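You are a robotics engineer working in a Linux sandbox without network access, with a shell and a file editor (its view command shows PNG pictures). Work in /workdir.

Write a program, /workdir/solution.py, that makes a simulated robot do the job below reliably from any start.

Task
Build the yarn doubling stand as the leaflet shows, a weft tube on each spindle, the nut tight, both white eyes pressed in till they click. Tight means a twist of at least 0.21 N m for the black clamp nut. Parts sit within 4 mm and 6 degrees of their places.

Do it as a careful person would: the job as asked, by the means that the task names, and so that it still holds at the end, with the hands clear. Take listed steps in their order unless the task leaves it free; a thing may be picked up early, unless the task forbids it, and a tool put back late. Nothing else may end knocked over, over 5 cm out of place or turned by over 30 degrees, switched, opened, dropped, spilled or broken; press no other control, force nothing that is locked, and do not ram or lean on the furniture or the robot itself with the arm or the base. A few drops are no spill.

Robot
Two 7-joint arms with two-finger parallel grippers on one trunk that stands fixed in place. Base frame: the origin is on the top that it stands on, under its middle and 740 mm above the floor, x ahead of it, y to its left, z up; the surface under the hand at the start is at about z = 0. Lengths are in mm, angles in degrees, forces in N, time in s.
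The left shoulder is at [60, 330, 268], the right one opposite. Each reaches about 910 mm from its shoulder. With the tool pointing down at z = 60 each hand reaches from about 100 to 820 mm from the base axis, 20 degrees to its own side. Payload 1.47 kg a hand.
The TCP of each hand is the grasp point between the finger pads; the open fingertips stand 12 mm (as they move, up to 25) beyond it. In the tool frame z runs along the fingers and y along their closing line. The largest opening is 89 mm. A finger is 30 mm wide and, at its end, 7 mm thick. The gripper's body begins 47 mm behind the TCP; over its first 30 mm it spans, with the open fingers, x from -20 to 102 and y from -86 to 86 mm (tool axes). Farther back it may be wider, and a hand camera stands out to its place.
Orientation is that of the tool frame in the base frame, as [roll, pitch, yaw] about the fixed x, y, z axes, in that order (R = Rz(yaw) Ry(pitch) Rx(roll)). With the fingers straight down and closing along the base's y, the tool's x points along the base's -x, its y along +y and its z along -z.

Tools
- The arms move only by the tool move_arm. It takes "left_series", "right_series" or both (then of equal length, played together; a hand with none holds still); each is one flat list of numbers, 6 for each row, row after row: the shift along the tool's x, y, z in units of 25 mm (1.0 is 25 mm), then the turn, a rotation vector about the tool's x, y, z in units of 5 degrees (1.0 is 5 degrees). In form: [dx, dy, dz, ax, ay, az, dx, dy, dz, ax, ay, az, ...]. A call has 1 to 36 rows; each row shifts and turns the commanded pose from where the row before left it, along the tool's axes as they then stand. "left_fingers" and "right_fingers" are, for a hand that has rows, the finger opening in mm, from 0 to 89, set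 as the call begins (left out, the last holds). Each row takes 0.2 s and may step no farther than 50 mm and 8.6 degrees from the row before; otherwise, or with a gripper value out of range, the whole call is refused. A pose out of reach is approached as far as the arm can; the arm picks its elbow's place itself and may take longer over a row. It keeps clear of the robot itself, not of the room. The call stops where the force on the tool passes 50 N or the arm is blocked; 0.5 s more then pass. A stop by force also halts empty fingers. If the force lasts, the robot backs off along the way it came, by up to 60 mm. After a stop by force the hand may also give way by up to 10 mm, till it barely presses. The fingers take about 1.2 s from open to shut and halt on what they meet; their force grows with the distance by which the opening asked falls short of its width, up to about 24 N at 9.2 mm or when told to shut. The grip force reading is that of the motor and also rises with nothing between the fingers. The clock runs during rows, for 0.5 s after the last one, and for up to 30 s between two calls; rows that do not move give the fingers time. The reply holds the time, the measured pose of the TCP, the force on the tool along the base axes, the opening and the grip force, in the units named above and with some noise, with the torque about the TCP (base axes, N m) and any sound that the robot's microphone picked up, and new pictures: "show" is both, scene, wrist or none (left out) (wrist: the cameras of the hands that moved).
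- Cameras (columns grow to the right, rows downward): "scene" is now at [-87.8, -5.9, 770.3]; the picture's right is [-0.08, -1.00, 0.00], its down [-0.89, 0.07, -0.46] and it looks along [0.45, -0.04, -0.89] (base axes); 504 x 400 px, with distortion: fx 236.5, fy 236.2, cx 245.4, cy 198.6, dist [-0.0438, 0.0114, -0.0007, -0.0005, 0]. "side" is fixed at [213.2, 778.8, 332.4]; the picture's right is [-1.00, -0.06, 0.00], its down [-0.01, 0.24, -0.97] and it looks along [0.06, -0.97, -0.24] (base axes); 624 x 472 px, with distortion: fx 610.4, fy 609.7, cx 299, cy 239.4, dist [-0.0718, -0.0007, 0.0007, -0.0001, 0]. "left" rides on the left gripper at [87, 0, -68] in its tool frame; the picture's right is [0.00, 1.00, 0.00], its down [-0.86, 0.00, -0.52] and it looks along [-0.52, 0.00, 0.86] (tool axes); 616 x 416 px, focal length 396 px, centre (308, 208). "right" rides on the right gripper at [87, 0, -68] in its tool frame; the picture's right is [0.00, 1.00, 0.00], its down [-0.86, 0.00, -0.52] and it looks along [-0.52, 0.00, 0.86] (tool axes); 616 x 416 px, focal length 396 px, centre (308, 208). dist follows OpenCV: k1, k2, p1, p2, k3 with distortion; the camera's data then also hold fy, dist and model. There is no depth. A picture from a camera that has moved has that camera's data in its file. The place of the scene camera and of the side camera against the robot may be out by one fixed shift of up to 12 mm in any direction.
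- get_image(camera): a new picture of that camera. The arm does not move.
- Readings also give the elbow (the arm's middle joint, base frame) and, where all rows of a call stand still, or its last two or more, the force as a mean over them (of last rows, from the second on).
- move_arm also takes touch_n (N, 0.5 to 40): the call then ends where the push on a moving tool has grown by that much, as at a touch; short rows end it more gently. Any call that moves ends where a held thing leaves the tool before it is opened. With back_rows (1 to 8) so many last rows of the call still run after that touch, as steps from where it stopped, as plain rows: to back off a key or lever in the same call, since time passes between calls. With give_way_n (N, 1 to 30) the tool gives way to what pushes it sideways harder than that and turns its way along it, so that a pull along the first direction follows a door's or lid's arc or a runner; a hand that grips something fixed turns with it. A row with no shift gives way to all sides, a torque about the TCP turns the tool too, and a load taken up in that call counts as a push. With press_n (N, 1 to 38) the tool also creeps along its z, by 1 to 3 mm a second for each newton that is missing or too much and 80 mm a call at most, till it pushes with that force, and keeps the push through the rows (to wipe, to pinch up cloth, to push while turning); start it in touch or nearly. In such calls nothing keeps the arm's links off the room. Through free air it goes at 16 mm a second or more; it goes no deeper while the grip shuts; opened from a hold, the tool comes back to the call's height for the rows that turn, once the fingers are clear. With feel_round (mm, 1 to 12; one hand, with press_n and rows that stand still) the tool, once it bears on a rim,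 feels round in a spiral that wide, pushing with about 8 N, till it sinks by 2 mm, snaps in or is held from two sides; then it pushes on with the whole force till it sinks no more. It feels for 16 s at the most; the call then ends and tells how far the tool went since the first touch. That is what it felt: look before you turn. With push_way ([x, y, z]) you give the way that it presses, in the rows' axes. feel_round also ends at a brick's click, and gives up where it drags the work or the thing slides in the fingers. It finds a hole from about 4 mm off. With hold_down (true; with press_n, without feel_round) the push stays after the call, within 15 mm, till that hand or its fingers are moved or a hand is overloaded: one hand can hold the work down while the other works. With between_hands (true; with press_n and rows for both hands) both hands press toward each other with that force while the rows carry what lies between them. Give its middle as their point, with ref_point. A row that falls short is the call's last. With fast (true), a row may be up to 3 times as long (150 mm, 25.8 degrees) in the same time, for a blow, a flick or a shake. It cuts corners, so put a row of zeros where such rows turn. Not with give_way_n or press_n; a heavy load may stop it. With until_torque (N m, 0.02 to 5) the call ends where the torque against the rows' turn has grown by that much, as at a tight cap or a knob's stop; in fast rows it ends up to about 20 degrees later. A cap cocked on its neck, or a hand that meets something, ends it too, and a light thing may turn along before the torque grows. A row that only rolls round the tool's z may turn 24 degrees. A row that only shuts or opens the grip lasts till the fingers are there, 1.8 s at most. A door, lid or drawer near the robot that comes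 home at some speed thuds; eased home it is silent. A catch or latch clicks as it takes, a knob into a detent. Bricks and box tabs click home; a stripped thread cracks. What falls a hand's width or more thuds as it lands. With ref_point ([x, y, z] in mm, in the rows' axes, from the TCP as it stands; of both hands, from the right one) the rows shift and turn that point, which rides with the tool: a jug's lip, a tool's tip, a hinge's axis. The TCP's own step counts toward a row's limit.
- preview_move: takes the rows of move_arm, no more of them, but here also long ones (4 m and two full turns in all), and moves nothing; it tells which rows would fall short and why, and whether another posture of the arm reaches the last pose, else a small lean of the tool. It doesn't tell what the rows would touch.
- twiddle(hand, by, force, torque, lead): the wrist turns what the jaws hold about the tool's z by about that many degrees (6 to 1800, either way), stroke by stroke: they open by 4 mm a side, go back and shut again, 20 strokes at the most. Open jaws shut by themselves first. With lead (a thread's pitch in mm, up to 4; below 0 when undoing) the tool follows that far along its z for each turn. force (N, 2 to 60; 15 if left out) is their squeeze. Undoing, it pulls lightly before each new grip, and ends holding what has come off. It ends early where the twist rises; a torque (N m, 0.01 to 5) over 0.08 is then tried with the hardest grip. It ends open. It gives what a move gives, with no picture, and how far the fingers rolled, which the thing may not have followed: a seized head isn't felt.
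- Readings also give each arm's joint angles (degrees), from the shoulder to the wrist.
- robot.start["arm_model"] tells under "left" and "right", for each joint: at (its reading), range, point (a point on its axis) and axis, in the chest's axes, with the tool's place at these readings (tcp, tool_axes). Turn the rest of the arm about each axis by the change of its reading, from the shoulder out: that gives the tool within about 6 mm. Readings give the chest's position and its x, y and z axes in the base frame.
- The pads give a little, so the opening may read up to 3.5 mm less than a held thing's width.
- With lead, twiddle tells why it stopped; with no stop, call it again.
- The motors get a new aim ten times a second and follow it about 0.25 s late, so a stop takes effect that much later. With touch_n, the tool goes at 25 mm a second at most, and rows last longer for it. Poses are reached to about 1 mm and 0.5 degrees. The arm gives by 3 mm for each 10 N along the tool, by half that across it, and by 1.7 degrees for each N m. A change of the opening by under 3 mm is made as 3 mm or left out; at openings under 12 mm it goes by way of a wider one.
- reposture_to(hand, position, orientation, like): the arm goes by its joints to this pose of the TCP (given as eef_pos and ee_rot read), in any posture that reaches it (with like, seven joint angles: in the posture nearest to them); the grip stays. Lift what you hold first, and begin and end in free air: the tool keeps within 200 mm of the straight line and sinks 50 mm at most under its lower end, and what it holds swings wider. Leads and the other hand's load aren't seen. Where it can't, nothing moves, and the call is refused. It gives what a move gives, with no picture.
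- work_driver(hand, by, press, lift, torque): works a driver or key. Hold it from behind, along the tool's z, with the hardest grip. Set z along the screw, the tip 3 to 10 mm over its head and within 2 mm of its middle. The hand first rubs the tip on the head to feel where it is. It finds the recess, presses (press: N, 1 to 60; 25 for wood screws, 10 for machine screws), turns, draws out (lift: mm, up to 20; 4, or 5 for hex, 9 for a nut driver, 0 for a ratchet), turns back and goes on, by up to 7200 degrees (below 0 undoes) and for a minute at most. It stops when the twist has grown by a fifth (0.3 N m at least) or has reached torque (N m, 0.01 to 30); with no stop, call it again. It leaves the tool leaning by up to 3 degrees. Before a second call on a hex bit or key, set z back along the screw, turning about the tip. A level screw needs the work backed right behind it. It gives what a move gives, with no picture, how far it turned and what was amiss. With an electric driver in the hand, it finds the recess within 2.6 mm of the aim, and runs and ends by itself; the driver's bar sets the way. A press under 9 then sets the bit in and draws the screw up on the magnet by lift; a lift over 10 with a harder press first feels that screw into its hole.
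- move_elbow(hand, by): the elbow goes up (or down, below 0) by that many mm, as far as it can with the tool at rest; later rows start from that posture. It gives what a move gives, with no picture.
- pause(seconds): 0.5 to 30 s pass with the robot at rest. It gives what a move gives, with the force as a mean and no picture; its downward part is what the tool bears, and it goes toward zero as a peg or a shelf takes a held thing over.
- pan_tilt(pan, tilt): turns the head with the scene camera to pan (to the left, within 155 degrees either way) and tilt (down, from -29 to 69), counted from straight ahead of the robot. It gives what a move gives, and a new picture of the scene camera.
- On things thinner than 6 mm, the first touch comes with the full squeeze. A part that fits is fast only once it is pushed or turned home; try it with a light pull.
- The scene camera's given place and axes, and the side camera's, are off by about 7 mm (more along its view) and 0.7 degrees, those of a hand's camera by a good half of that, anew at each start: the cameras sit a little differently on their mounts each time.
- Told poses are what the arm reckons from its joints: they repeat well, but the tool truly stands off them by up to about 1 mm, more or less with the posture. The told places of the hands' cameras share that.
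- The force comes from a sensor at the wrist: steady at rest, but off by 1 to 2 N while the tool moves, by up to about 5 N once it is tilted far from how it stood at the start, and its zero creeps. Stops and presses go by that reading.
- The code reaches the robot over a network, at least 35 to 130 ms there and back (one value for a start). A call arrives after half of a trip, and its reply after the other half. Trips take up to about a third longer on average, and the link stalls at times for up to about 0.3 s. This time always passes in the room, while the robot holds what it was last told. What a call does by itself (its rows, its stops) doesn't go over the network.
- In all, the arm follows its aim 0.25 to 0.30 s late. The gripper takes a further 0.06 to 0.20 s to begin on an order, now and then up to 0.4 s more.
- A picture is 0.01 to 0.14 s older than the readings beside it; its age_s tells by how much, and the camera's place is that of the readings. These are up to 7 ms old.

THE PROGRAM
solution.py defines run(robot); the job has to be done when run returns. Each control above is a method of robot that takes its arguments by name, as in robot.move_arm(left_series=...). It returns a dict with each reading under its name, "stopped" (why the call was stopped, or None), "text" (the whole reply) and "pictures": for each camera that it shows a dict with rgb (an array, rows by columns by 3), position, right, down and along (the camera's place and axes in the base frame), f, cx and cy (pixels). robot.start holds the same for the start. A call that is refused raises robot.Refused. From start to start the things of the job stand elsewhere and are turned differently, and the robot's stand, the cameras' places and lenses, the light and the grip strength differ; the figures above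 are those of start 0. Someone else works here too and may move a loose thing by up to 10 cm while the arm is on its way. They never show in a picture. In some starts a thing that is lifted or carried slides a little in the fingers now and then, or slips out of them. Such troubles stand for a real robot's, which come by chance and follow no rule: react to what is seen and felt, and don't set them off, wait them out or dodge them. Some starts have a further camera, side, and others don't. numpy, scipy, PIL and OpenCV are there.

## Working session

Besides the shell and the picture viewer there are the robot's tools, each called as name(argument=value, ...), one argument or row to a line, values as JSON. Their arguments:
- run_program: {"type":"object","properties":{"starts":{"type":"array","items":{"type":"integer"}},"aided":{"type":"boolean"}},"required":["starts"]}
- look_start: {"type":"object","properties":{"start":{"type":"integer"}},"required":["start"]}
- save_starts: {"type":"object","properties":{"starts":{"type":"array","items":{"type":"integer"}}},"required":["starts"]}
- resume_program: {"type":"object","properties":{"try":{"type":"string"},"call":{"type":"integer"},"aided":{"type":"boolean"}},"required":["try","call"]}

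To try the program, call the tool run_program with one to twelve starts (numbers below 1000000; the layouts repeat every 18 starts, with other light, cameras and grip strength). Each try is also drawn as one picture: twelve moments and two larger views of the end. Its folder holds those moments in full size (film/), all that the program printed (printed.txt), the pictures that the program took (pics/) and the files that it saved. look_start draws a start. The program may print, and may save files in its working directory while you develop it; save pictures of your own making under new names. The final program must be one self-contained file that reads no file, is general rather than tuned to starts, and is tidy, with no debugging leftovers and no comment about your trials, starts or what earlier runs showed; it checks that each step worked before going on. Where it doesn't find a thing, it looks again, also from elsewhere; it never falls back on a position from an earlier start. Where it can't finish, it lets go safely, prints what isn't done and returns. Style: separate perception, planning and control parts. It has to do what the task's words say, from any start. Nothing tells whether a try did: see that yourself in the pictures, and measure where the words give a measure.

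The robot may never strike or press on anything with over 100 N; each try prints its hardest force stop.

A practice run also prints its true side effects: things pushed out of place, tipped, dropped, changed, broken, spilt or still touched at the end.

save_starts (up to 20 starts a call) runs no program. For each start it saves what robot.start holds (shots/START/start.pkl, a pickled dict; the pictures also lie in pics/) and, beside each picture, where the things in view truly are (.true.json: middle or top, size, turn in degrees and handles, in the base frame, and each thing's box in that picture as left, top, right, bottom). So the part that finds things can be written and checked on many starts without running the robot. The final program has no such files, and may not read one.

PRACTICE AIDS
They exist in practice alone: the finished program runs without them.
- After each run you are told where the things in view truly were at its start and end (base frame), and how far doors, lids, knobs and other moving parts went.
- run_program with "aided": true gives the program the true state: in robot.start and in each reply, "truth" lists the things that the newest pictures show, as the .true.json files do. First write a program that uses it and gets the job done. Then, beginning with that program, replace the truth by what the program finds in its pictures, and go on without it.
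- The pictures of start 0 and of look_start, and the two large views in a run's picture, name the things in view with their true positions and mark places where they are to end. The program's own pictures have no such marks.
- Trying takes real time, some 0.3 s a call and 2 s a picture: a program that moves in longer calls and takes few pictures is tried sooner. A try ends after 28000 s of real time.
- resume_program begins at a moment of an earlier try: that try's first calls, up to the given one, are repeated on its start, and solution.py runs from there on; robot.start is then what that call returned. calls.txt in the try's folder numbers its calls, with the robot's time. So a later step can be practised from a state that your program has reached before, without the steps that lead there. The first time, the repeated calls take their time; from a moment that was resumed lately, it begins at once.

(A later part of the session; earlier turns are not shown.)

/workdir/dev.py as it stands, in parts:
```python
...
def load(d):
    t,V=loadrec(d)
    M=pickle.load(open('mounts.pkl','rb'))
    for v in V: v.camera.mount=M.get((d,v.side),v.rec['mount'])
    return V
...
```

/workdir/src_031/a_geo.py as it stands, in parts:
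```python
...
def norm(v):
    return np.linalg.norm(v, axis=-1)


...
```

run_program(
  starts=[1010,1011,1012,1013,1014,1015,1016,1017,1018,1019,1020,1021],
  aided=false,
)

```text
start 1010: the program ran to its end; ended at 1076 s after 438 calls; force stops 0; side effects: none; picture: runs/031_start1010/film.png
truly, at the start (base frame, mm): dark oak block middle [353.0, 49.0, 17.0], turned -165.0 degrees; steel spindle middle [382.0, 305.0, 68.0], turned -94.0 degrees; orange weft tube middle [419.0, 364.0, 41.0], turned 52.0 degrees; steel spindle middle [377.0, 225.0, 68.0], turned -94.0 degrees; purple weft tube middle [318.0, 225.0, 44.0], turned 42.0 degrees; square post middle [435.0, -320.0, 109.0], turned -90.0 degrees; guide bar middle [360.0, -225.0, 14.0], turned 0.0 degrees; black clamp nut middle [380.0, -270.0, 14.0], turned 18.0 degrees; white thread eye middle [258.0, -305.0, 16.0], turned 178.0 degrees; white thread eye middle [250.0, -343.0, 16.0], turned 162.0 degrees; doubling stand leaflet middle [610.0, 0.0, 133.0], turned -90.0 degrees; fittings board middle [360.0, -280.0, 13.0], turned -90.0 degrees; weft board middle [335.0, 268.0, 14.0], turned -94.0 degrees
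truly, at the end (base frame, mm): dark oak block middle [353.0, 49.0, 17.0], turned -165.0 degrees; steel spindle middle [276.0, 29.0, 72.0], turned -120.0 degrees; orange weft tube middle [429.0, 69.0, 72.0], turned 46.0 degrees; steel spindle middle [430.0, 70.0, 72.0], turned -75.0 degrees; purple weft tube middle [277.0, 29.0, 72.0], turned 21.0 degrees; square post middle [353.0, 49.0, 113.0], turned -75.0 degrees; guide bar middle [353.0, 50.0, 195.0], turned 14.0 degrees; black clamp nut middle [353.0, 49.0, 210.0], turned 57.0 degrees; white thread eye middle [431.0, 69.0, 203.0], turned -142.0 degrees; white thread eye middle [276.0, 30.0, 203.0], turned -146.0 degrees; blue towel middle [290.0, 566.0, 26.0], its own corners [[234.0, 480.0, 9.0], [267.0, 535.0, 1.0], [325.0, 650.0, 1.0], [230.0, 530.0, 14.0]], 16% lying open; fittings board middle [360.0, -280.0, 13.0], turned -90.0 degrees; weft board middle [335.0, 268.0, 14.0], turned -94.0 degrees
The stand is built.

start 1011: the program ran to its end; ended at 990 s after 405 calls; force stops 0; side effects: none; picture: runs/031_start1011/film.png
truly, at the start (base frame, mm): dark oak block middle [262.0, -43.0, 17.0], turned 163.0 degrees; steel spindle middle [360.0, 274.0, 68.0], turned -98.0 degrees; orange weft tube middle [307.0, 252.0, 44.0], turned 95.0 degrees; steel spindle middle [349.0, 195.0, 68.0], turned -98.0 degrees; purple weft tube middle [243.0, 185.0, 44.0], turned -126.0 degrees; square post middle [384.0, -370.0, 109.0], turned -87.0 degrees; guide bar middle [333.0, -239.0, 12.0], turned -3.0 degrees; black clamp nut middle [285.0, -303.0, 14.0], turned -14.0 degrees; white thread eye middle [328.0, -326.0, 16.0], turned -168.0 degrees; white thread eye middle [197.0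, -310.0, 16.0], turned 32.0 degrees; doubling stand leaflet middle [551.0, -42.0, 133.0], turned -90.0 degrees; fittings board middle [307.0, -334.0, 13.0], turned -87.0 degrees; weft board middle [310.0, 240.0, 14.0], turned -98.0 degrees
truly, at the end (base frame, mm): dark oak block middle [262.0, -43.0, 17.0], turned 163.0 degrees; steel spindle middle [338.0, -66.0, 72.0], turned -121.0 degrees; orange weft tube middle [184.0, -20.0, 72.0], turned 54.0 degrees; steel spindle middle [185.0, -21.0, 72.0], turned -122.0 degrees; purple weft tube middle [339.0, -66.0, 72.0], turned -134.0 degrees; square post middle [261.0, -43.0, 113.0], turned -16.0 degrees; guide bar middle [261.0, -43.0, 195.0], turned -16.0 degrees; black clamp nut middle [261.0, -43.0, 210.0], turned 1.0 degrees; white thread eye middle [185.0, -21.0, 203.0], turned -61.0 degrees; white thread eye middle [338.0, -66.0, 203.0], turned 113.0 degrees; fittings board middle [307.0, -334.0, 13.0], turned -87.0 degrees; blue towel middle [240.0, 516.0, 26.0], its own corners [[184.0, 430.0, 9.0], [217.0, 485.0, 1.0], [275.0, 600.0, 1.0], [180.0, 480.0, 14.0]], 16% lying open; weft board middle [310.0, 240.0, 14.0], turned -98.0 degrees
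The stand is built.

start 1012: the program ran to its end; ended at 1089 s after 454 calls; force stops 0; side effects: none; picture: runs/031_start1012/film.png
truly, at the start (base frame, mm): dark oak block middle [303.0, -36.0, 17.0], turned 122.0 degrees; steel spindle middle [414.0, 270.0, 68.0], turned -94.0 degrees; orange weft tube middle [271.0, 307.0, 41.0], turned 12.0 degrees; steel spindle middle [408.0, 190.0, 68.0], turned -94.0 degrees; purple weft tube middle [361.0, 303.0, 44.0], turned 56.0 degrees; square post middle [445.0, -359.0, 109.0], turned -89.0 degrees; guide bar middle [368.0, -265.0, 14.0], turned 1.0 degrees; black clamp nut middle [355.0, -361.0, 14.0], turned 82.0 degrees; white thread eye middle [239.0, -344.0, 10.0], turned 161.0 degrees; white thread eye middle [352.0, -320.0, 16.0], turned -87.0 degrees; fittings board middle [369.0, -320.0, 13.0], turned -89.0 degrees; weft board middle [366.0, 233.0, 14.0], turned -94.0 degrees; doubling stand leaflet middle [606.0, -45.0, 133.0], turned -89.0 degrees
truly, at the end (base frame, mm): dark oak block middle [303.0, -36.0, 17.0], turned 122.0 degrees; steel spindle middle [345.0, -104.0, 72.0], turned -118.0 degrees; orange weft tube middle [261.0, 32.0, 72.0], turned -42.0 degrees; steel spindle middle [261.0, 32.0, 72.0], turned -103.0 degrees; purple weft tube middle [346.0, -104.0, 72.0], turned 19.0 degrees; square post middle [303.0, -35.0, 113.0], turned -58.0 degrees; guide bar middle [302.0, -36.0, 195.0], turned 122.0 degrees; black clamp nut middle [303.0, -35.0, 210.0], turned 134.0 degrees; white thread eye middle [345.0, -103.0, 203.0], turned 159.0 degrees; white thread eye middle [260.0, 32.0, 203.0], turned -3.0 degrees; blue towel middle [290.0, 516.0, 26.0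], its own corners [[234.0, 430.0, 9.0], [267.0, 485.0, 1.0], [325.0, 600.0, 1.0], [230.0, 480.0, 14.0]], 16% lying open; fittings board middle [369.0, -320.0, 13.0], turned -89.0 degrees; weft board middle [366.0, 233.0, 14.0], turned -94.0 degrees
The stand is built.

start 1013: the program ran to its end; ended at 1069 s after 438 calls; force stops 0; side effects: none; picture: runs/031_start1013/film.png
truly, at the start (base frame, mm): dark oak block middle [328.0, 31.0, 17.0], turned -11.0 degrees; steel spindle middle [385.0, 347.0, 68.0], turned -78.0 degrees; orange weft tube middle [276.0, 347.0, 44.0], turned 101.0 degrees; steel spindle middle [401.0, 269.0, 68.0], turned -78.0 degrees; purple weft tube middle [293.0, 205.0, 44.0], turned -58.0 degrees; square post middle [435.0, -320.0, 109.0], turned -90.0 degrees; guide bar middle [305.0, -193.0, 14.0], turned -10.0 degrees; black clamp nut middle [424.0, -276.0, 14.0], turned 91.0 degrees; white thread eye middle [236.0, -281.0, 10.0], turned -45.0 degrees; white thread eye middle [366.0, -339.0, 16.0], turned -4.0 degrees; doubling stand leaflet middle [606.0, -16.0, 133.0], turned -90.0 degrees; fittings board middle [360.0, -280.0, 13.0], turned -90.0 degrees; weft board middle [349.0, 299.0, 14.0], turned -78.0 degrees
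truly, at the end (base frame, mm): dark oak block middle [328.0, 31.0, 17.0], turned -11.0 degrees; steel spindle middle [249.0, 47.0, 72.0], turned -116.0 degrees; orange weft tube middle [249.0, 48.0, 72.0], turned 73.0 degrees; steel spindle middle [406.0, 17.0, 72.0], turned -92.0 degrees; purple weft tube middle [406.0, 18.0, 72.0], turned -65.0 degrees; square post middle [327.0, 31.0, 113.0], turned -11.0 degrees; guide bar middle [327.0, 32.0, 195.0], turned -11.0 degrees; black clamp nut middle [327.0, 31.0, 210.0], turned 5.0 degrees; white thread eye middle [406.0, 17.0, 203.0], turned 1.0 degrees; white thread eye middle [249.0, 47.0, 203.0], turned 82.0 degrees; weft board middle [349.0, 299.0, 14.0], turned -78.0 degrees; blue towel middle [290.0, 566.0, 26.0], its own corners [[234.0, 480.0, 9.0], [267.0, 535.0, 1.0], [325.0, 650.0, 1.0], [230.0, 530.0, 14.0]], 16% lying open; fittings board middle [360.0, -280.0, 13.0], turned -90.0 degrees
The stand is built.

start 1014: the program ran to its end; ended at 1020 s after 425 calls; force stops 0; side effects: none; picture: runs/031_start1014/film.png
truly, at the start (base frame, mm): dark oak block middle [280.0, -100.0, 17.0], turned -5.0 degrees; steel spindle middle [350.0, 312.0, 68.0], turned -92.0 degrees; orange weft tube middle [241.0, 269.0, 44.0], turned 30.0 degrees; steel spindle middle [347.0, 232.0, 68.0], turned -92.0 degrees; purple weft tube middle [262.0, 178.0, 42.0], turned 103.0 degrees; square post middle [385.0, -320.0, 109.0], turned -90.0 degrees; guide bar middle [310.0, -225.0, 14.0], turned 0.0 degrees; black clamp nut middle [298.0, -309.0, 14.0], turned -109.0 degrees; white thread eye middle [374.0, -277.0, 16.0], turned 61.0 degrees; white thread eye middle [181.0,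 -315.0, 10.0], turned 53.0 degrees; doubling stand leaflet middle [551.0, 5.0, 133.0], turned -87.0 degrees; fittings board middle [310.0, -280.0, 13.0], turned -90.0 degrees; weft board middle [304.0, 274.0, 14.0], turned -92.0 degrees
truly, at the end (base frame, mm): dark oak block middle [280.0, -100.0, 17.0], turned -5.0 degrees; steel spindle middle [359.0, -108.0, 72.0], turned -111.0 degrees; orange weft tube middle [202.0, -94.0, 72.0], turned 34.0 degrees; steel spindle middle [200.0, -93.0, 72.0], turned -111.0 degrees; purple weft tube middle [359.0, -109.0, 72.0], turned 130.0 degrees; square post middle [279.0, -100.0, 113.0], turned -5.0 degrees; guide bar middle [280.0, -100.0, 195.0], turned -6.0 degrees; black clamp nut middle [279.0, -100.0, 210.0], turned -82.0 degrees; white thread eye middle [200.0, -92.0, 203.0], turned 38.0 degrees; white thread eye middle [359.0, -108.0, 203.0], turned 98.0 degrees; fittings board middle [310.0, -280.0, 13.0], turned -90.0 degrees; weft board middle [304.0, 274.0, 14.0], turned -92.0 degrees; blue towel middle [240.0, 566.0, 26.0], its own corners [[184.0, 480.0, 9.0], [217.0, 535.0, 1.0], [275.0, 650.0, 1.0], [180.0, 530.0, 14.0]], 16% lying open
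The stand is built.

start 1015: the program ran to its end; ended at 1107 s after 458 calls; force stops 0; side effects: none; picture: runs/031_start1015/film.png
truly, at the start (base frame, mm): dark oak block middle [369.0, -45.0, 17.0], turned 70.0 degrees; steel spindle middle [378.0, 277.0, 68.0], turned -83.0 degrees; orange weft tube middle [306.0, 327.0, 42.0], turned 76.0 degrees; steel spindle middle [387.0, 198.0, 68.0], turned -83.0 degrees; purple weft tube middle [299.0, 152.0, 44.0], turned -16.0 degrees; square post middle [449.0, -361.0, 109.0], turned -88.0 degrees; guide bar middle [262.0, -256.0, 13.0], turned -14.0 degrees; black clamp nut middle [386.0, -340.0, 14.0], turned 41.0 degrees; white thread eye middle [400.0, -389.0, 16.0], turned -60.0 degrees; white thread eye middle [451.0, -317.0, 16.0], turned 109.0 degrees; doubling stand leaflet middle [610.0, -50.0, 133.0], turned -90.0 degrees; weft board middle [338.0, 232.0, 14.0], turned -83.0 degrees; fittings board middle [372.0, -323.0, 13.0], turned -88.0 degrees
truly, at the end (base frame, mm): dark oak block middle [369.0, -45.0, 17.0], turned 70.0 degrees; steel spindle middle [397.0, 30.0, 72.0], turned -80.0 degrees; orange weft tube middle [396.0, 30.0, 72.0], turned 35.0 degrees; steel spindle middle [341.0, -120.0, 72.0], turned -99.0 degrees; purple weft tube middle [341.0, -120.0, 72.0], turned -19.0 degrees; square post middle [369.0, -45.0, 113.0], turned -20.0 degrees; guide bar middle [369.0, -45.0, 195.0], turned 69.0 degrees; black clamp nut middle [369.0, -45.0, 210.0], turned 77.0 degrees; white thread eye middle [341.0, -120.0, 203.0], turned -29.0 degrees; white thread eye middle [397.0, 30.0, 203.0], turned -109.0 degrees; blue towel middle [290.0, 516.0, 26.0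], its own corners [[234.0, 430.0, 9.0], [267.0, 485.0, 1.0], [325.0, 600.0, 1.0], [230.0, 480.0, 14.0]], 16% lying open; fittings board middle [372.0, -323.0, 13.0], turned -88.0 degrees; weft board middle [337.0, 232.0, 14.0], turned -83.0 degrees
Setback: the bar slipped out of the fingers.
The stand is built.

start 1016: the program ran to its end; ended at 1113 s after 442 calls; force stops 0; side effects: none; picture: runs/031_start1016/film.png
truly, at the start (base frame, mm): dark oak block middle [334.0, 7.0, 17.0], turned -119.0 degrees; steel spindle middle [375.0, 349.0, 68.0], turned -68.0 degrees; orange weft tube middle [306.0, 351.0, 44.0], turned -147.0 degrees; steel spindle middle [406.0, 275.0, 68.0], turned -68.0 degrees; purple weft tube middle [443.0, 325.0, 41.0], turned -162.0 degrees; square post middle [442.0, -320.0, 109.0], turned -88.0 degrees; guide bar middle [238.0, -275.0, 12.0], turned -93.0 degrees; black clamp nut middle [344.0, -211.0, 14.0], turned 44.0 degrees; white thread eye middle [346.0, -343.0, 16.0], turned 87.0 degrees; white thread eye middle [400.0, -349.0, 16.0], turned -51.0 degrees; weft board middle [349.0, 295.0, 14.0], turned -68.0 degrees; fittings board middle [365.0, -283.0, 13.0], turned -88.0 degrees; doubling stand leaflet middle [611.0, 14.0, 133.0], turned -90.0 degrees
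truly, at the end (base frame, mm): dark oak block middle [334.0, 7.0, 17.0], turned -119.0 degrees; steel spindle middle [373.0, 76.0, 72.0], turned -89.0 degrees; orange weft tube middle [373.0, 75.0, 72.0], turned -165.0 degrees; steel spindle middle [294.0, -63.0, 72.0], turned -90.0 degrees; purple weft tube middle [293.0, -63.0, 72.0], turned 161.0 degrees; square post middle [334.0, 7.0, 113.0], turned -28.0 degrees; guide bar middle [333.0, 7.0, 195.0], turned -120.0 degrees; black clamp nut middle [334.0, 7.0, 210.0], turned 42.0 degrees; white thread eye middle [294.0, -63.0, 203.0], turned 154.0 degrees; white thread eye middle [373.0, 76.0, 203.0], turned -16.0 degrees; weft board middle [349.0, 295.0, 14.0], turned -68.0 degrees; blue towel middle [290.0, 566.0, 26.0], its own corners [[234.0, 480.0, 9.0], [267.0, 535.0, 1.0], [325.0, 650.0, 1.0], [230.0, 530.0, 14.0]], 16% lying open; fittings board middle [365.0, -283.0, 13.0], turned -88.0 degrees
The stand is built.

start 1017: the program ran to its end; ended at 1232 s after 503 calls; force stops 0; side effects: none; picture: runs/031_start1017/film.png
truly, at the start (base frame, mm): dark oak block middle [309.0, 21.0, 17.0], turned 45.0 degrees; steel spindle middle [385.0, 320.0, 68.0], turned -90.0 degrees; orange weft tube middle [441.0, 212.0, 41.0], turned -58.0 degrees; steel spindle middle [385.0, 240.0, 68.0], turned -90.0 degrees; purple weft tube middle [378.0, 378.0, 42.0], turned 119.0 degrees; square post middle [435.0, -320.0, 109.0], turned -90.0 degrees; guide bar middle [360.0, -225.0, 14.0], turned 0.0 degrees; black clamp nut middle [340.0, -175.0, 8.0], turned 70.0 degrees; white thread eye middle [338.0, -267.0, 16.0], turned -109.0 degrees; white thread eye middle [367.0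, -347.0, 16.0], turned -62.0 degrees; doubling stand leaflet middle [607.0, 5.0, 133.0], turned -92.0 degrees; weft board middle [340.0, 280.0, 14.0], turned -90.0 degrees; fittings board middle [360.0, -280.0, 13.0], turned -90.0 degrees
truly, at the end (base frame, mm): dark oak block middle [309.0, 21.0, 17.0], turned 45.0 degrees; steel spindle middle [365.0, 78.0, 72.0], turned -105.0 degrees; orange weft tube middle [365.0, 79.0, 72.0], turned -58.0 degrees; steel spindle middle [252.0, -36.0, 72.0], turned -105.0 degrees; purple weft tube middle [252.0, -35.0, 72.0], turned 111.0 degrees; square post middle [309.0, 21.0, 113.0], turned -45.0 degrees; guide bar middle [309.0, 21.0, 195.0], turned 45.0 degrees; black clamp nut middle [309.0, 21.0, 210.0], turned -5.0 degrees; white thread eye middle [252.0, -36.0, 203.0], turned -68.0 degrees; white thread eye middle [365.0, 78.0, 203.0], turned 8.0 degrees; blue towel middle [290.0, 566.0, 26.0], its own corners [[234.0, 480.0, 9.0], [267.0, 535.0, 1.0], [325.0, 650.0, 1.0], [230.0, 530.0, 14.0]], 16% lying open; fittings board middle [360.0, -280.0, 13.0], turned -90.0 degrees; weft board middle [340.0, 280.0, 14.0], turned -90.0 degrees
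Setback: the purple tube slipped out of the fingers.
The stand is built.

start 1018: the program ran to its end; ended at 1074 s after 456 calls; force stops 0; side effects: none; picture: runs/031_start1018/film.png
truly, at the start (base frame, mm): dark oak block middle [237.0, 78.0, 17.0], turned 36.0 degrees; steel spindle middle [340.0, 367.0, 68.0], turned -96.0 degrees; orange weft tube middle [232.0, 408.0, 44.0], turned -131.0 degrees; steel spindle middle [331.0, 287.0, 68.0], turned -96.0 degrees; purple weft tube middle [321.0, 425.0, 42.0], turned 91.0 degrees; square post middle [385.0, -270.0, 109.0], turned -90.0 degrees; guide bar middle [310.0, -175.0, 14.0], turned 0.0 degrees; black clamp nut middle [205.0, -242.0, 14.0], turned -49.0 degrees; white thread eye middle [266.0, -119.0, 10.0], turned -179.0 degrees; white thread eye middle [306.0, -221.0, 16.0], turned 9.0 degrees; doubling stand leaflet middle [554.0, -55.0, 133.0], turned -89.0 degrees; blue towel middle [240.0, 616.0, 26.0], its own corners [[184.0, 530.0, 9.0], [217.0, 585.0, 1.0], [275.0, 700.0, 1.0], [180.0, 580.0, 14.0]], 16% lying open; weft board middle [291.0, 332.0, 14.0], turned -96.0 degrees; fittings board middle [310.0, -230.0, 13.0], turned -90.0 degrees
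truly, at the end (base frame, mm): dark oak block middle [237.0, 78.0, 17.0], turned 36.0 degrees; steel spindle middle [173.0, 31.0, 72.0], turned -147.0 degrees; orange weft tube middle [302.0, 127.0, 72.0], turned -153.0 degrees; steel spindle middle [302.0, 126.0, 72.0], turned -99.0 degrees; purple weft tube middle [174.0, 30.0, 72.0], turned 6.0 degrees; square post middle [238.0, 78.0, 113.0], turned -54.0 degrees; guide bar middle [237.0, 78.0, 195.0], turned 37.0 degrees; black clamp nut middle [238.0, 78.0, 210.0], turned -5.0 degrees; white thread eye middle [173.0, 31.0, 203.0], turned -136.0 degrees; white thread eye middle [302.0, 126.0, 203.0], turned 81.0 degrees; weft board middle [291.0, 332.0, 14.0], turned -96.0 degrees; fittings board middle [310.0, -230.0, 13.0], turned -90.0 degrees; blue towel middle [240.0, 616.0, 26.0], its own corners [[184.0, 530.0, 9.0], [217.0, 585.0, 1.0], [275.0, 700.0, 1.0], [180.0, 580.0, 14.0]], 16% lying open
The stand is built.

start 1019: the program ran to its end; ended at 1067 s after 445 calls; force stops 0; side effects: none; picture: runs/031_start1019/film.png
truly, at the start (base frame, mm): dark oak block middle [286.0, -97.0, 17.0], turned -143.0 degrees; steel spindle middle [358.0, 226.0, 68.0], turned -87.0 degrees; orange weft tube middle [272.0, 185.0, 44.0], turned -23.0 degrees; steel spindle middle [361.0, 146.0, 68.0], turned -87.0 degrees; purple weft tube middle [250.0, 102.0, 44.0], turned -154.0 degrees; square post middle [385.0, -420.0, 109.0], turned -90.0 degrees; guide bar middle [310.0, -325.0, 14.0], turned 0.0 degrees; black clamp nut middle [236.0, -269.0, 8.0], turned 90.0 degrees; white thread eye middle [240.0, -392.0, 18.0], turned -90.0 degrees; white thread eye middle [351.0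, -377.0, 16.0], turned -69.0 degrees; doubling stand leaflet middle [552.0, -110.0, 133.0], turned -90.0 degrees; weft board middle [314.0, 184.0, 14.0], turned -87.0 degrees; fittings board middle [310.0, -380.0, 13.0], turned -90.0 degrees
truly, at the end (base frame, mm): dark oak block middle [286.0, -97.0, 17.0], turned -143.0 degrees; steel spindle middle [350.0, -49.0, 72.0], turned -98.0 degrees; orange weft tube middle [350.0, -47.0, 72.0], turned -17.0 degrees; steel spindle middle [223.0, -145.0, 72.0], turned -98.0 degrees; purple weft tube middle [223.0, -144.0, 72.0], turned -150.0 degrees; square post middle [287.0, -97.0, 113.0], turned -53.0 degrees; guide bar middle [287.0, -96.0, 195.0], turned 36.0 degrees; black clamp nut middle [287.0, -97.0, 210.0], turned 116.0 degrees; white thread eye middle [222.0, -144.0, 203.0], turned 11.0 degrees; white thread eye middle [351.0, -49.0, 203.0], turned 36.0 degrees; fittings board middle [309.0, -380.0, 13.0], turned -90.0 degrees; blue towel middle [240.0, 466.0, 26.0], its own corners [[184.0, 380.0, 9.0], [217.0, 435.0, 1.0], [275.0, 550.0, 1.0], [180.0, 430.0, 14.0]], 16% lying open; weft board middle [315.0, 184.0, 14.0], turned -87.0 degrees; doubling stand leaflet middle [552.0, -110.0, 133.0], turned -90.0 degrees
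The stand is built.

start 1020: the program ran to its end; ended at 1783 s after 677 calls; force stops 0; side effects: none; picture: runs/031_start1020/film.png
truly, at the start (base frame, mm): dark oak block middle [322.0, -44.0, 17.0], turned -17.0 degrees; steel spindle middle [396.0, 255.0, 68.0], turned -92.0 degrees; orange weft tube middle [446.0, 132.0, 41.0], turned -94.0 degrees; steel spindle middle [393.0, 175.0, 68.0], turned -92.0 degrees; purple weft tube middle [268.0, 169.0, 44.0], turned -17.0 degrees; square post middle [435.0, -370.0, 109.0], turned -90.0 degrees; guide bar middle [332.0, -223.0, 8.0], turned 2.0 degrees; black clamp nut middle [387.0, -397.0, 14.0], turned -117.0 degrees; white thread eye middle [302.0, -298.0, 16.0], turned 135.0 degrees; white thread eye middle [168.0, -403.0, 10.0], turned 26.0 degrees; weft board middle [349.0, 217.0, 14.0], turned -92.0 degrees; fittings board middle [360.0, -330.0, 13.0], turned -90.0 degrees; doubling stand leaflet middle [617.0, -68.0, 133.0], turned -90.0 degrees
truly, at the end (base frame, mm): dark oak block middle [322.0, -44.0, 17.0], turned -17.0 degrees; steel spindle middle [398.0, -67.0, 72.0], turned -107.0 degrees; orange weft tube middle [246.0, -20.0, 72.0], turned -107.0 degrees; steel spindle middle [245.0, -21.0, 72.0], turned -3.0 degrees; purple weft tube middle [397.0, -68.0, 72.0], turned -1.0 degrees; square post middle [321.0, -44.0, 113.0], turned -17.0 degrees; guide bar middle [321.0, -44.0, 195.0], turned -16.0 degrees; black clamp nut middle [321.0, -44.0, 210.0], turned -131.0 degrees; white thread eye middle [245.0, -22.0, 203.0], turned 121.0 degrees; white thread eye middle [398.0, -67.0, 203.0], turned -177.0 degrees; blue towel middle [290.0, 516.0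, 26.0], its own corners [[234.0, 430.0, 9.0], [267.0, 485.0, 1.0], [325.0, 600.0, 1.0], [230.0, 480.0, 14.0]], 16% lying open; fittings board middle [360.0, -330.0, 13.0], turned -90.0 degrees; weft board middle [345.0, 214.0, 14.0], turned -94.0 degrees
Setback: the spindle slipped out of the fingers.
Setback: the spindle slipped out of the fingers.
Setback: no loose spindle was found.
Setback: the right hand found no clear way.
The stand is built.

start 1021: the program ran to its end; ended at 1127 s after 452 calls; force stops 0; side effects: none; picture: runs/031_start1021/film.png
truly, at the start (base frame, mm): dark oak block middle [355.0, -57.0, 17.0], turned 8.0 degrees; steel spindle middle [398.0, 306.0, 68.0], turned -78.0 degrees; orange weft tube middle [251.0, 323.0, 42.0], turned 147.0 degrees; steel spindle middle [414.0, 227.0, 68.0], turned -78.0 degrees; purple weft tube middle [349.0, 284.0, 44.0], turned -119.0 degrees; square post middle [435.0, -370.0, 109.0], turned -90.0 degrees; guide bar middle [360.0, -275.0, 14.0], turned 0.0 degrees; black clamp nut middle [411.0, -220.0, 8.0], turned 76.0 degrees; white thread eye middle [250.0, -329.0, 16.0], turned -7.0 degrees; white thread eye middle [331.0, -224.0, 10.0], turned 2.0 degrees; doubling stand leaflet middle [613.0, -81.0, 133.0], turned -91.0 degrees; fittings board middle [360.0, -330.0, 13.0], turned -90.0 degrees; weft board middle [362.0, 257.0, 14.0], turned -78.0 degrees
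truly, at the end (base frame, mm): dark oak block middle [355.0, -57.0, 17.0], turned 8.0 degrees; steel spindle middle [433.0, -46.0, 72.0], turned -96.0 degrees; orange weft tube middle [433.0, -45.0, 72.0], turned 99.0 degrees; steel spindle middle [275.0, -69.0, 72.0], turned -112.0 degrees; purple weft tube middle [275.0, -69.0, 72.0], turned -153.0 degrees; square post middle [355.0, -57.0, 113.0], turned -82.0 degrees; guide bar middle [354.0, -58.0, 195.0], turned 8.0 degrees; black clamp nut middle [355.0, -57.0, 210.0], turned -8.0 degrees; white thread eye middle [275.0, -69.0, 203.0], turned 51.0 degrees; white thread eye middle [434.0, -46.0, 203.0], turned 15.0 degrees; blue towel middle [290.0, 516.0, 26.0], its own corners [[234.0, 430.0, 9.0], [267.0, 485.0, 1.0], [325.0, 600.0, 1.0], [230.0, 480.0, 14.0]], 16% lying open; fittings board middle [360.0, -330.0, 13.0], turned -90.0 degrees; weft board middle [362.0, 257.0, 14.0], turned -78.0 degrees
Setback: the orange tube was no longer in its place.
The stand is built.
```

```bash
cd /workdir && ls runs/031_start1020 runs/031_start1020/film && ls runs/031_start1020/pics | wc -l && cat > chk.py <<'E'
import numpy as np
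D={1010:((353,49,-165),[(276,29),(429,69),(430,70),(277,29)],[(353,49),(353,50),(353,49)],(-75,14),[(431,69),(276,30)]),
1011:((262,-43,163),[(338,-66),(184,-20),(185,-21),(339,-66)],[(261,-43)]*3,(-16,-16),[(185,-21),(338,-66)]),
1012:((303,-36,122),[(345,-104),(261,32),(261,32),(346,-104)],[(303,-35),(302,-36),(303,-35)],(-58,122),[(345,-103),(260,32)]),
1013:((328,31,-11),[(249,47),(249,48),(406,17),(406,18)],[(327,31),(327,32),(327,31)],(-11,-11),[(406,17),(249,47)]),
1014:((280,-100,-5),[(359,-108),(202,-94),(200,-93),(359,-109)],[(279,-100),(280,-100),(279,-100)],(-5,-6),[(200,-92),(359,-108)]),
1015:((369,-45,70),[(397,30),(396,30),(341,-120),(341,-120)],[(369,-45)]*3,(-20,69),[(341,-120),(397,30)]),
1016:((334,7,-119),[(373,76),(373,75),(294,-63),(293,-63)],[(334,7),(333,7),(334,7)],(-28,-120),[(294,-63),(373,76)]),
1017:((309,21,45),[(365,78),(365,79),(252,-36),(252,-35)],[(309,21)]*3,(-45,45),[(252,-36),(365,78)]),
1018:((237,78,36),[(173,31),(302,127),(302,126),(174,30)],[(238,78),(237,78),(238,78)],(-54,37),[(173,31),(302,126)]),
1019:((286,-97,-143),[(350,-49),(350,-47),(223,-145),(223,-144)],[(287,-97),(287,-96),(287,-97)],(-53,36),[(222,-144),(351,-49)]),
1020:((322,-44,-17),[(398,-67),(246,-20),(245,-21),(397,-68)],[(321,-44)]*3,(-17,-16),[(245,-22),(398,-67)]),
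1021:((355,-57,8),[(433,-46),(433,-45),(275,-69),(275,-69)],[(355,-57),(354,-58),(355,-57)],(-82,8),[(275,-69),(434,-46)])}
for s,(b,ends,mids,(py,by),eyes) in D.items():
    c=np.array(b[:2]);u=np.array([np.cos(np.radians(b[2])),np.sin(np.radians(b[2]))])
    e=lambda p:min(np.linalg.norm(p-c-k*80*u) for k in(-1,1))
    print(s,'ends %.1f'%max(e(np.array(p)) for p in ends),'mid %.1f'%max(np.linalg.norm(p-c) for p in mids),'eyes %.1f'%max(e(np.array(p)) for p in eyes),'post',(py-b[2]+45)%90-45,'bar',(by-b[2]+90)%180-90)
E
python chk.py
```

```text
runs/031_start1020:
calls.txt
film
film.png
pics
printed.txt
solution.py

runs/031_start1020/film:
00_0s.png
01_39s.png
02_76s.png
03_162s.png
04_227s.png
05_347s.png
06_523s.png
07_775s.png
08_1015s.png
09_1269s.png
10_1531s.png
11_1783s.png
418
1010 ends 1.5 mid 1.0 eyes 1.7 post 0 bar -1
1011 ends 1.5 mid 1.0 eyes 1.5 post 1 bar 1
1012 ends 0.6 mid 1.0 eyes 0.9 post 0 bar 0
1013 ends 2.3 mid 1.4 eyes 1.4 post 0 bar 0
1014 ends 2.1 mid 1.0 eyes 1.2 post 0 bar -1
1015 ends 0.7 mid 0.0 eyes 0.7 post 0 bar -1
1016 ends 2.2 mid 1.0 eyes 1.2 post 1 bar -1
1017 ends 1.5 mid 0.0 eyes 0.7 post 0 bar 0
1018 ends 2.0 mid 1.0 eyes 1.0 post 0 bar 1
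1019 ends 1.9 mid 1.4 eyes 1.2 post 0 bar -1
1020 ends 1.6 mid 1.0 eyes 1.5 post 0 bar 1
1021 ends 1.5 mid 1.4 eyes 1.2 post 0 bar 0
```

View /workdir/runs/031_start1020/film.png

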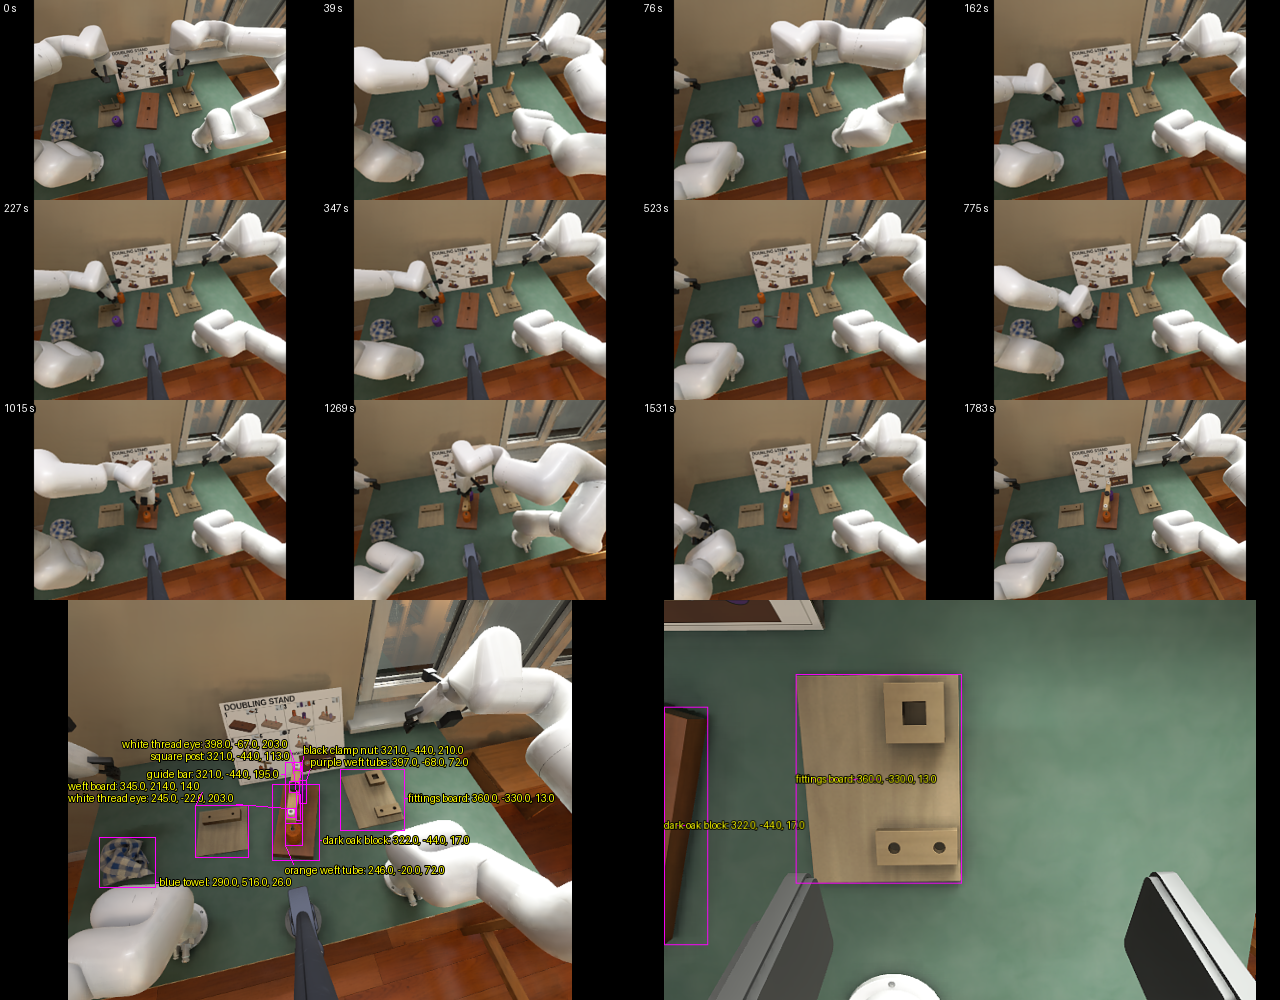

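```bash
cd /workdir && ls runs/031_start1020/pics | head -8; python - <<'E'
import json,glob,numpy as np
calls=[l.split() for l in open('runs/031_start1020/calls.txt')]
fs=sorted(glob.glob('runs/031_start1020/pics/*.json'))
print(json.load(open(fs[10])).keys())
out=[]
for f in fs:
    j=json.load(open(f))
    if 'position' in j: out.append(f.split('/')[-1][:5]+str(np.round(j['position']).astype(int).tolist()).replace(' ',''))
print(' '.join(out))
E
```

```text
000_left.json
000_left.png
000_right.json
000_right.png
000_scene.json
000_scene.png
000_side.json
000_side.png
dict_keys(['position', 'right', 'down', 'along', 'f', 'cx', 'cy', 'age_s'])
000_l[356,136,324] 000_r[322,-218,323] 000_s[-82,-17,777] 000_s[392,724,359] 009_l[428,19,423] 012_l[372,-120,375] 014_l[237,-64,374] 018_l[366,26,374] 020_l[365,26,240] 023_l[237,-63,239] 025_l[371,-120,240] 029_l[428,419,423] 031_l[429,219,423] 034_l[429,19,423] 039_r[429,-20,423] 042_r[383,14,375] 044_r[356,-129,375] 048_r[241,-23,375] 050_r[241,-23,240] 053_r[355,-130,240] 055_r[382,14,240] 058_r[428,-420,424] 061_r[428,-220,423] 063_r[428,-20,423] 068_l[444,180,249] 070_l[471,302,248] 074_l[470,210,238] 081_l[470,210,190] 083_l[471,210,234] 086_l[459,-130,245] 090_l[458,-132,218] 093_l[459,-132,194] 100_l[392,-156,252] 103_l[487,-75,252] 105_l[423,93,249] 107_l[476,206,248] 111_l[454,113,239] 119_l[454,113,191] 126_r[225,64,252] 128_r[332,0,252] 130_r[545,-35,385] 133_r[313,177,385] 135_r[185,42,252] 137_r[310,40,252] 142_l[417,448,422] 144_l[418,239,422] 146_l[417,28,421] 150_r[419,-450,423] 152_r[419,-241,423] 154_r[419,-31,424] 158_l[464,224,249] 160_l[441,101,248] 163_l[451,108,238] 172_l[451,102,190] 174_l[451,102,234] 181_r[223,62,252] 183_r[331,-2,252] 185_r[544,-36,385] 187_r[312,177,385] 190_r[184,40,252] 192_r[309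,38,252] 196_l[368,519,424] 198_l[369,319,423] 200_l[369,89,423] 204_r[369,-522,423] 206_r[369,-322,424] 208_r[368,-92,423] 212_l[246,-50,231] 214_l[405,26,231] 216_l[508,500,424] 218_l[508,280,423] 220_l[509,59,423] 224_r[509,-502,424] 226_r[508,-282,424] 228_r[508,-62,424] 232_l[284,-55,238] 234_l[416,61,237] 236_l[428,420,424] 238_l[429,220,424] 240_l[429,20,423] 243_r[429,-422,424] 246_r[428,-222,423] 249_r[428,-22,424] 253_l[418,450,424] 255_l[418,240,423] 257_l[418,30,424] 260_r[419,-452,424] 262_r[418,-242,423] 264_r[418,-32,423] 269_r[226,65,252] 271_r[333,1,251] 273_r[543,-37,387] 275_r[313,178,385] 277_r[185,43,252] 279_r[309,40,252] 284_l[508,501,425] 286_l[508,281,424] 288_l[509,60,424] 292_r[507,-501,422] 294_r[507,-280,422] 297_r[508,-61,424] 301_l[284,-53,237] 303_l[416,63,237] 306_l[329,161,160] 313_l[329,161,108] 315_l[330,161,153] 318_l[390,126,383] 322_r[466,-45,544] 334_r[464,-25,507] 337_r[293,52,247] 344_r[292,51,221] 347_r[292,53,195] 353_r[224,64,253] 355_r[330,0,253] 360_l[273,79,204] 362_l[350,176,203] 365_l[298,90,193] 374_l[299,89,142] 376_l[298,90,186] 378_l[432,-154,298] 383_l[459,-129,272] 388_l[459,-130,171] 394_l[389,-183,209] 396_l[514,-77,208] 398_l[472,45,199] 400_l[529,155,199] 403_l[524,61,176] 411_l[514,62,126] 413_l[515,61,171] 415_l[254,-112,297] 422_l[285,-94,272] 426_l[285,-93,170] 432_l[211,-132,209] 435_l[357,-54,209] 438_r[503,-316,329] 440_r[490,-440,329] 443_r[521,-372,320] 450_r[523,-370,250] 452_r[522,-370,295] 454_r[346,37,305] 461_r[346,39,279] 465_r[346,39,255] 471_r[318,43,334] 473_r[410,-40,334] 475_r[368,-143,154] 477_r[414,-259,154] 480_r[420,-221,127] 489_r[418,-219,100] 491_r[419,-220,144] 493_r[394,-104,339] 501_r[404,-69,313] 504_r[405,-69,288] 510_r[316,42,341] 512_r[409,-41,341] 515_r[404,-312,160] 517_r[436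,-471,159] 520_r[474,-384,133] 532_r[474,-384,104] 534_r[474,-385,148] 536_r[383,17,340] 543_r[384,17,313] 546_r[383,18,306] 563_r[318,43,357] 565_r[410,-41,357] 567_r[353,-231,156] 569_r[369,-354,156] 572_r[335,-219,139] 578_r[336,-219,111] 581_r[335,-219,155] 583_r[296,46,335] 587_r[297,46,306] 590_r[298,46,298] 596_r[225,64,348] 598_r[332,0,348] 612_r[224,65,349] 614_r[331,0,348] 618_l[326,425,152] 620_l[260,530,152] 623_l[418,450,422] 625_l[418,240,422] 628_l[418,30,423] 631_r[417,-451,423] 633_r[418,-241,423] 636_r[418,-31,423] 638_r[293,-345,108] 640_r[227,-531,108] 643_r[195,-523,92] 651_r[194,-511,62] 654_r[195,-511,108] 664_r[410,18,349] 666_r[486,-80,349] 668_r[544,-37,385] 670_r[313,178,385] 672_r[364,12,349] 674_r[480,-35,349] 676_r[188,-114,157] 678_r[345,-150,157] 681_r[346,-163,132] 688_r[347,-164,104] 691_r[347,-163,148] 693_r[463,-10,335] 700_r[463,-8,309] 703_r[463,-8,298] 709_r[409,19,348] 711_r[485,-81,348] 727_r[410,18,348] 729_r[486,-80,348] 731_r[494,-38,314] 733_r[314,128,315]
```

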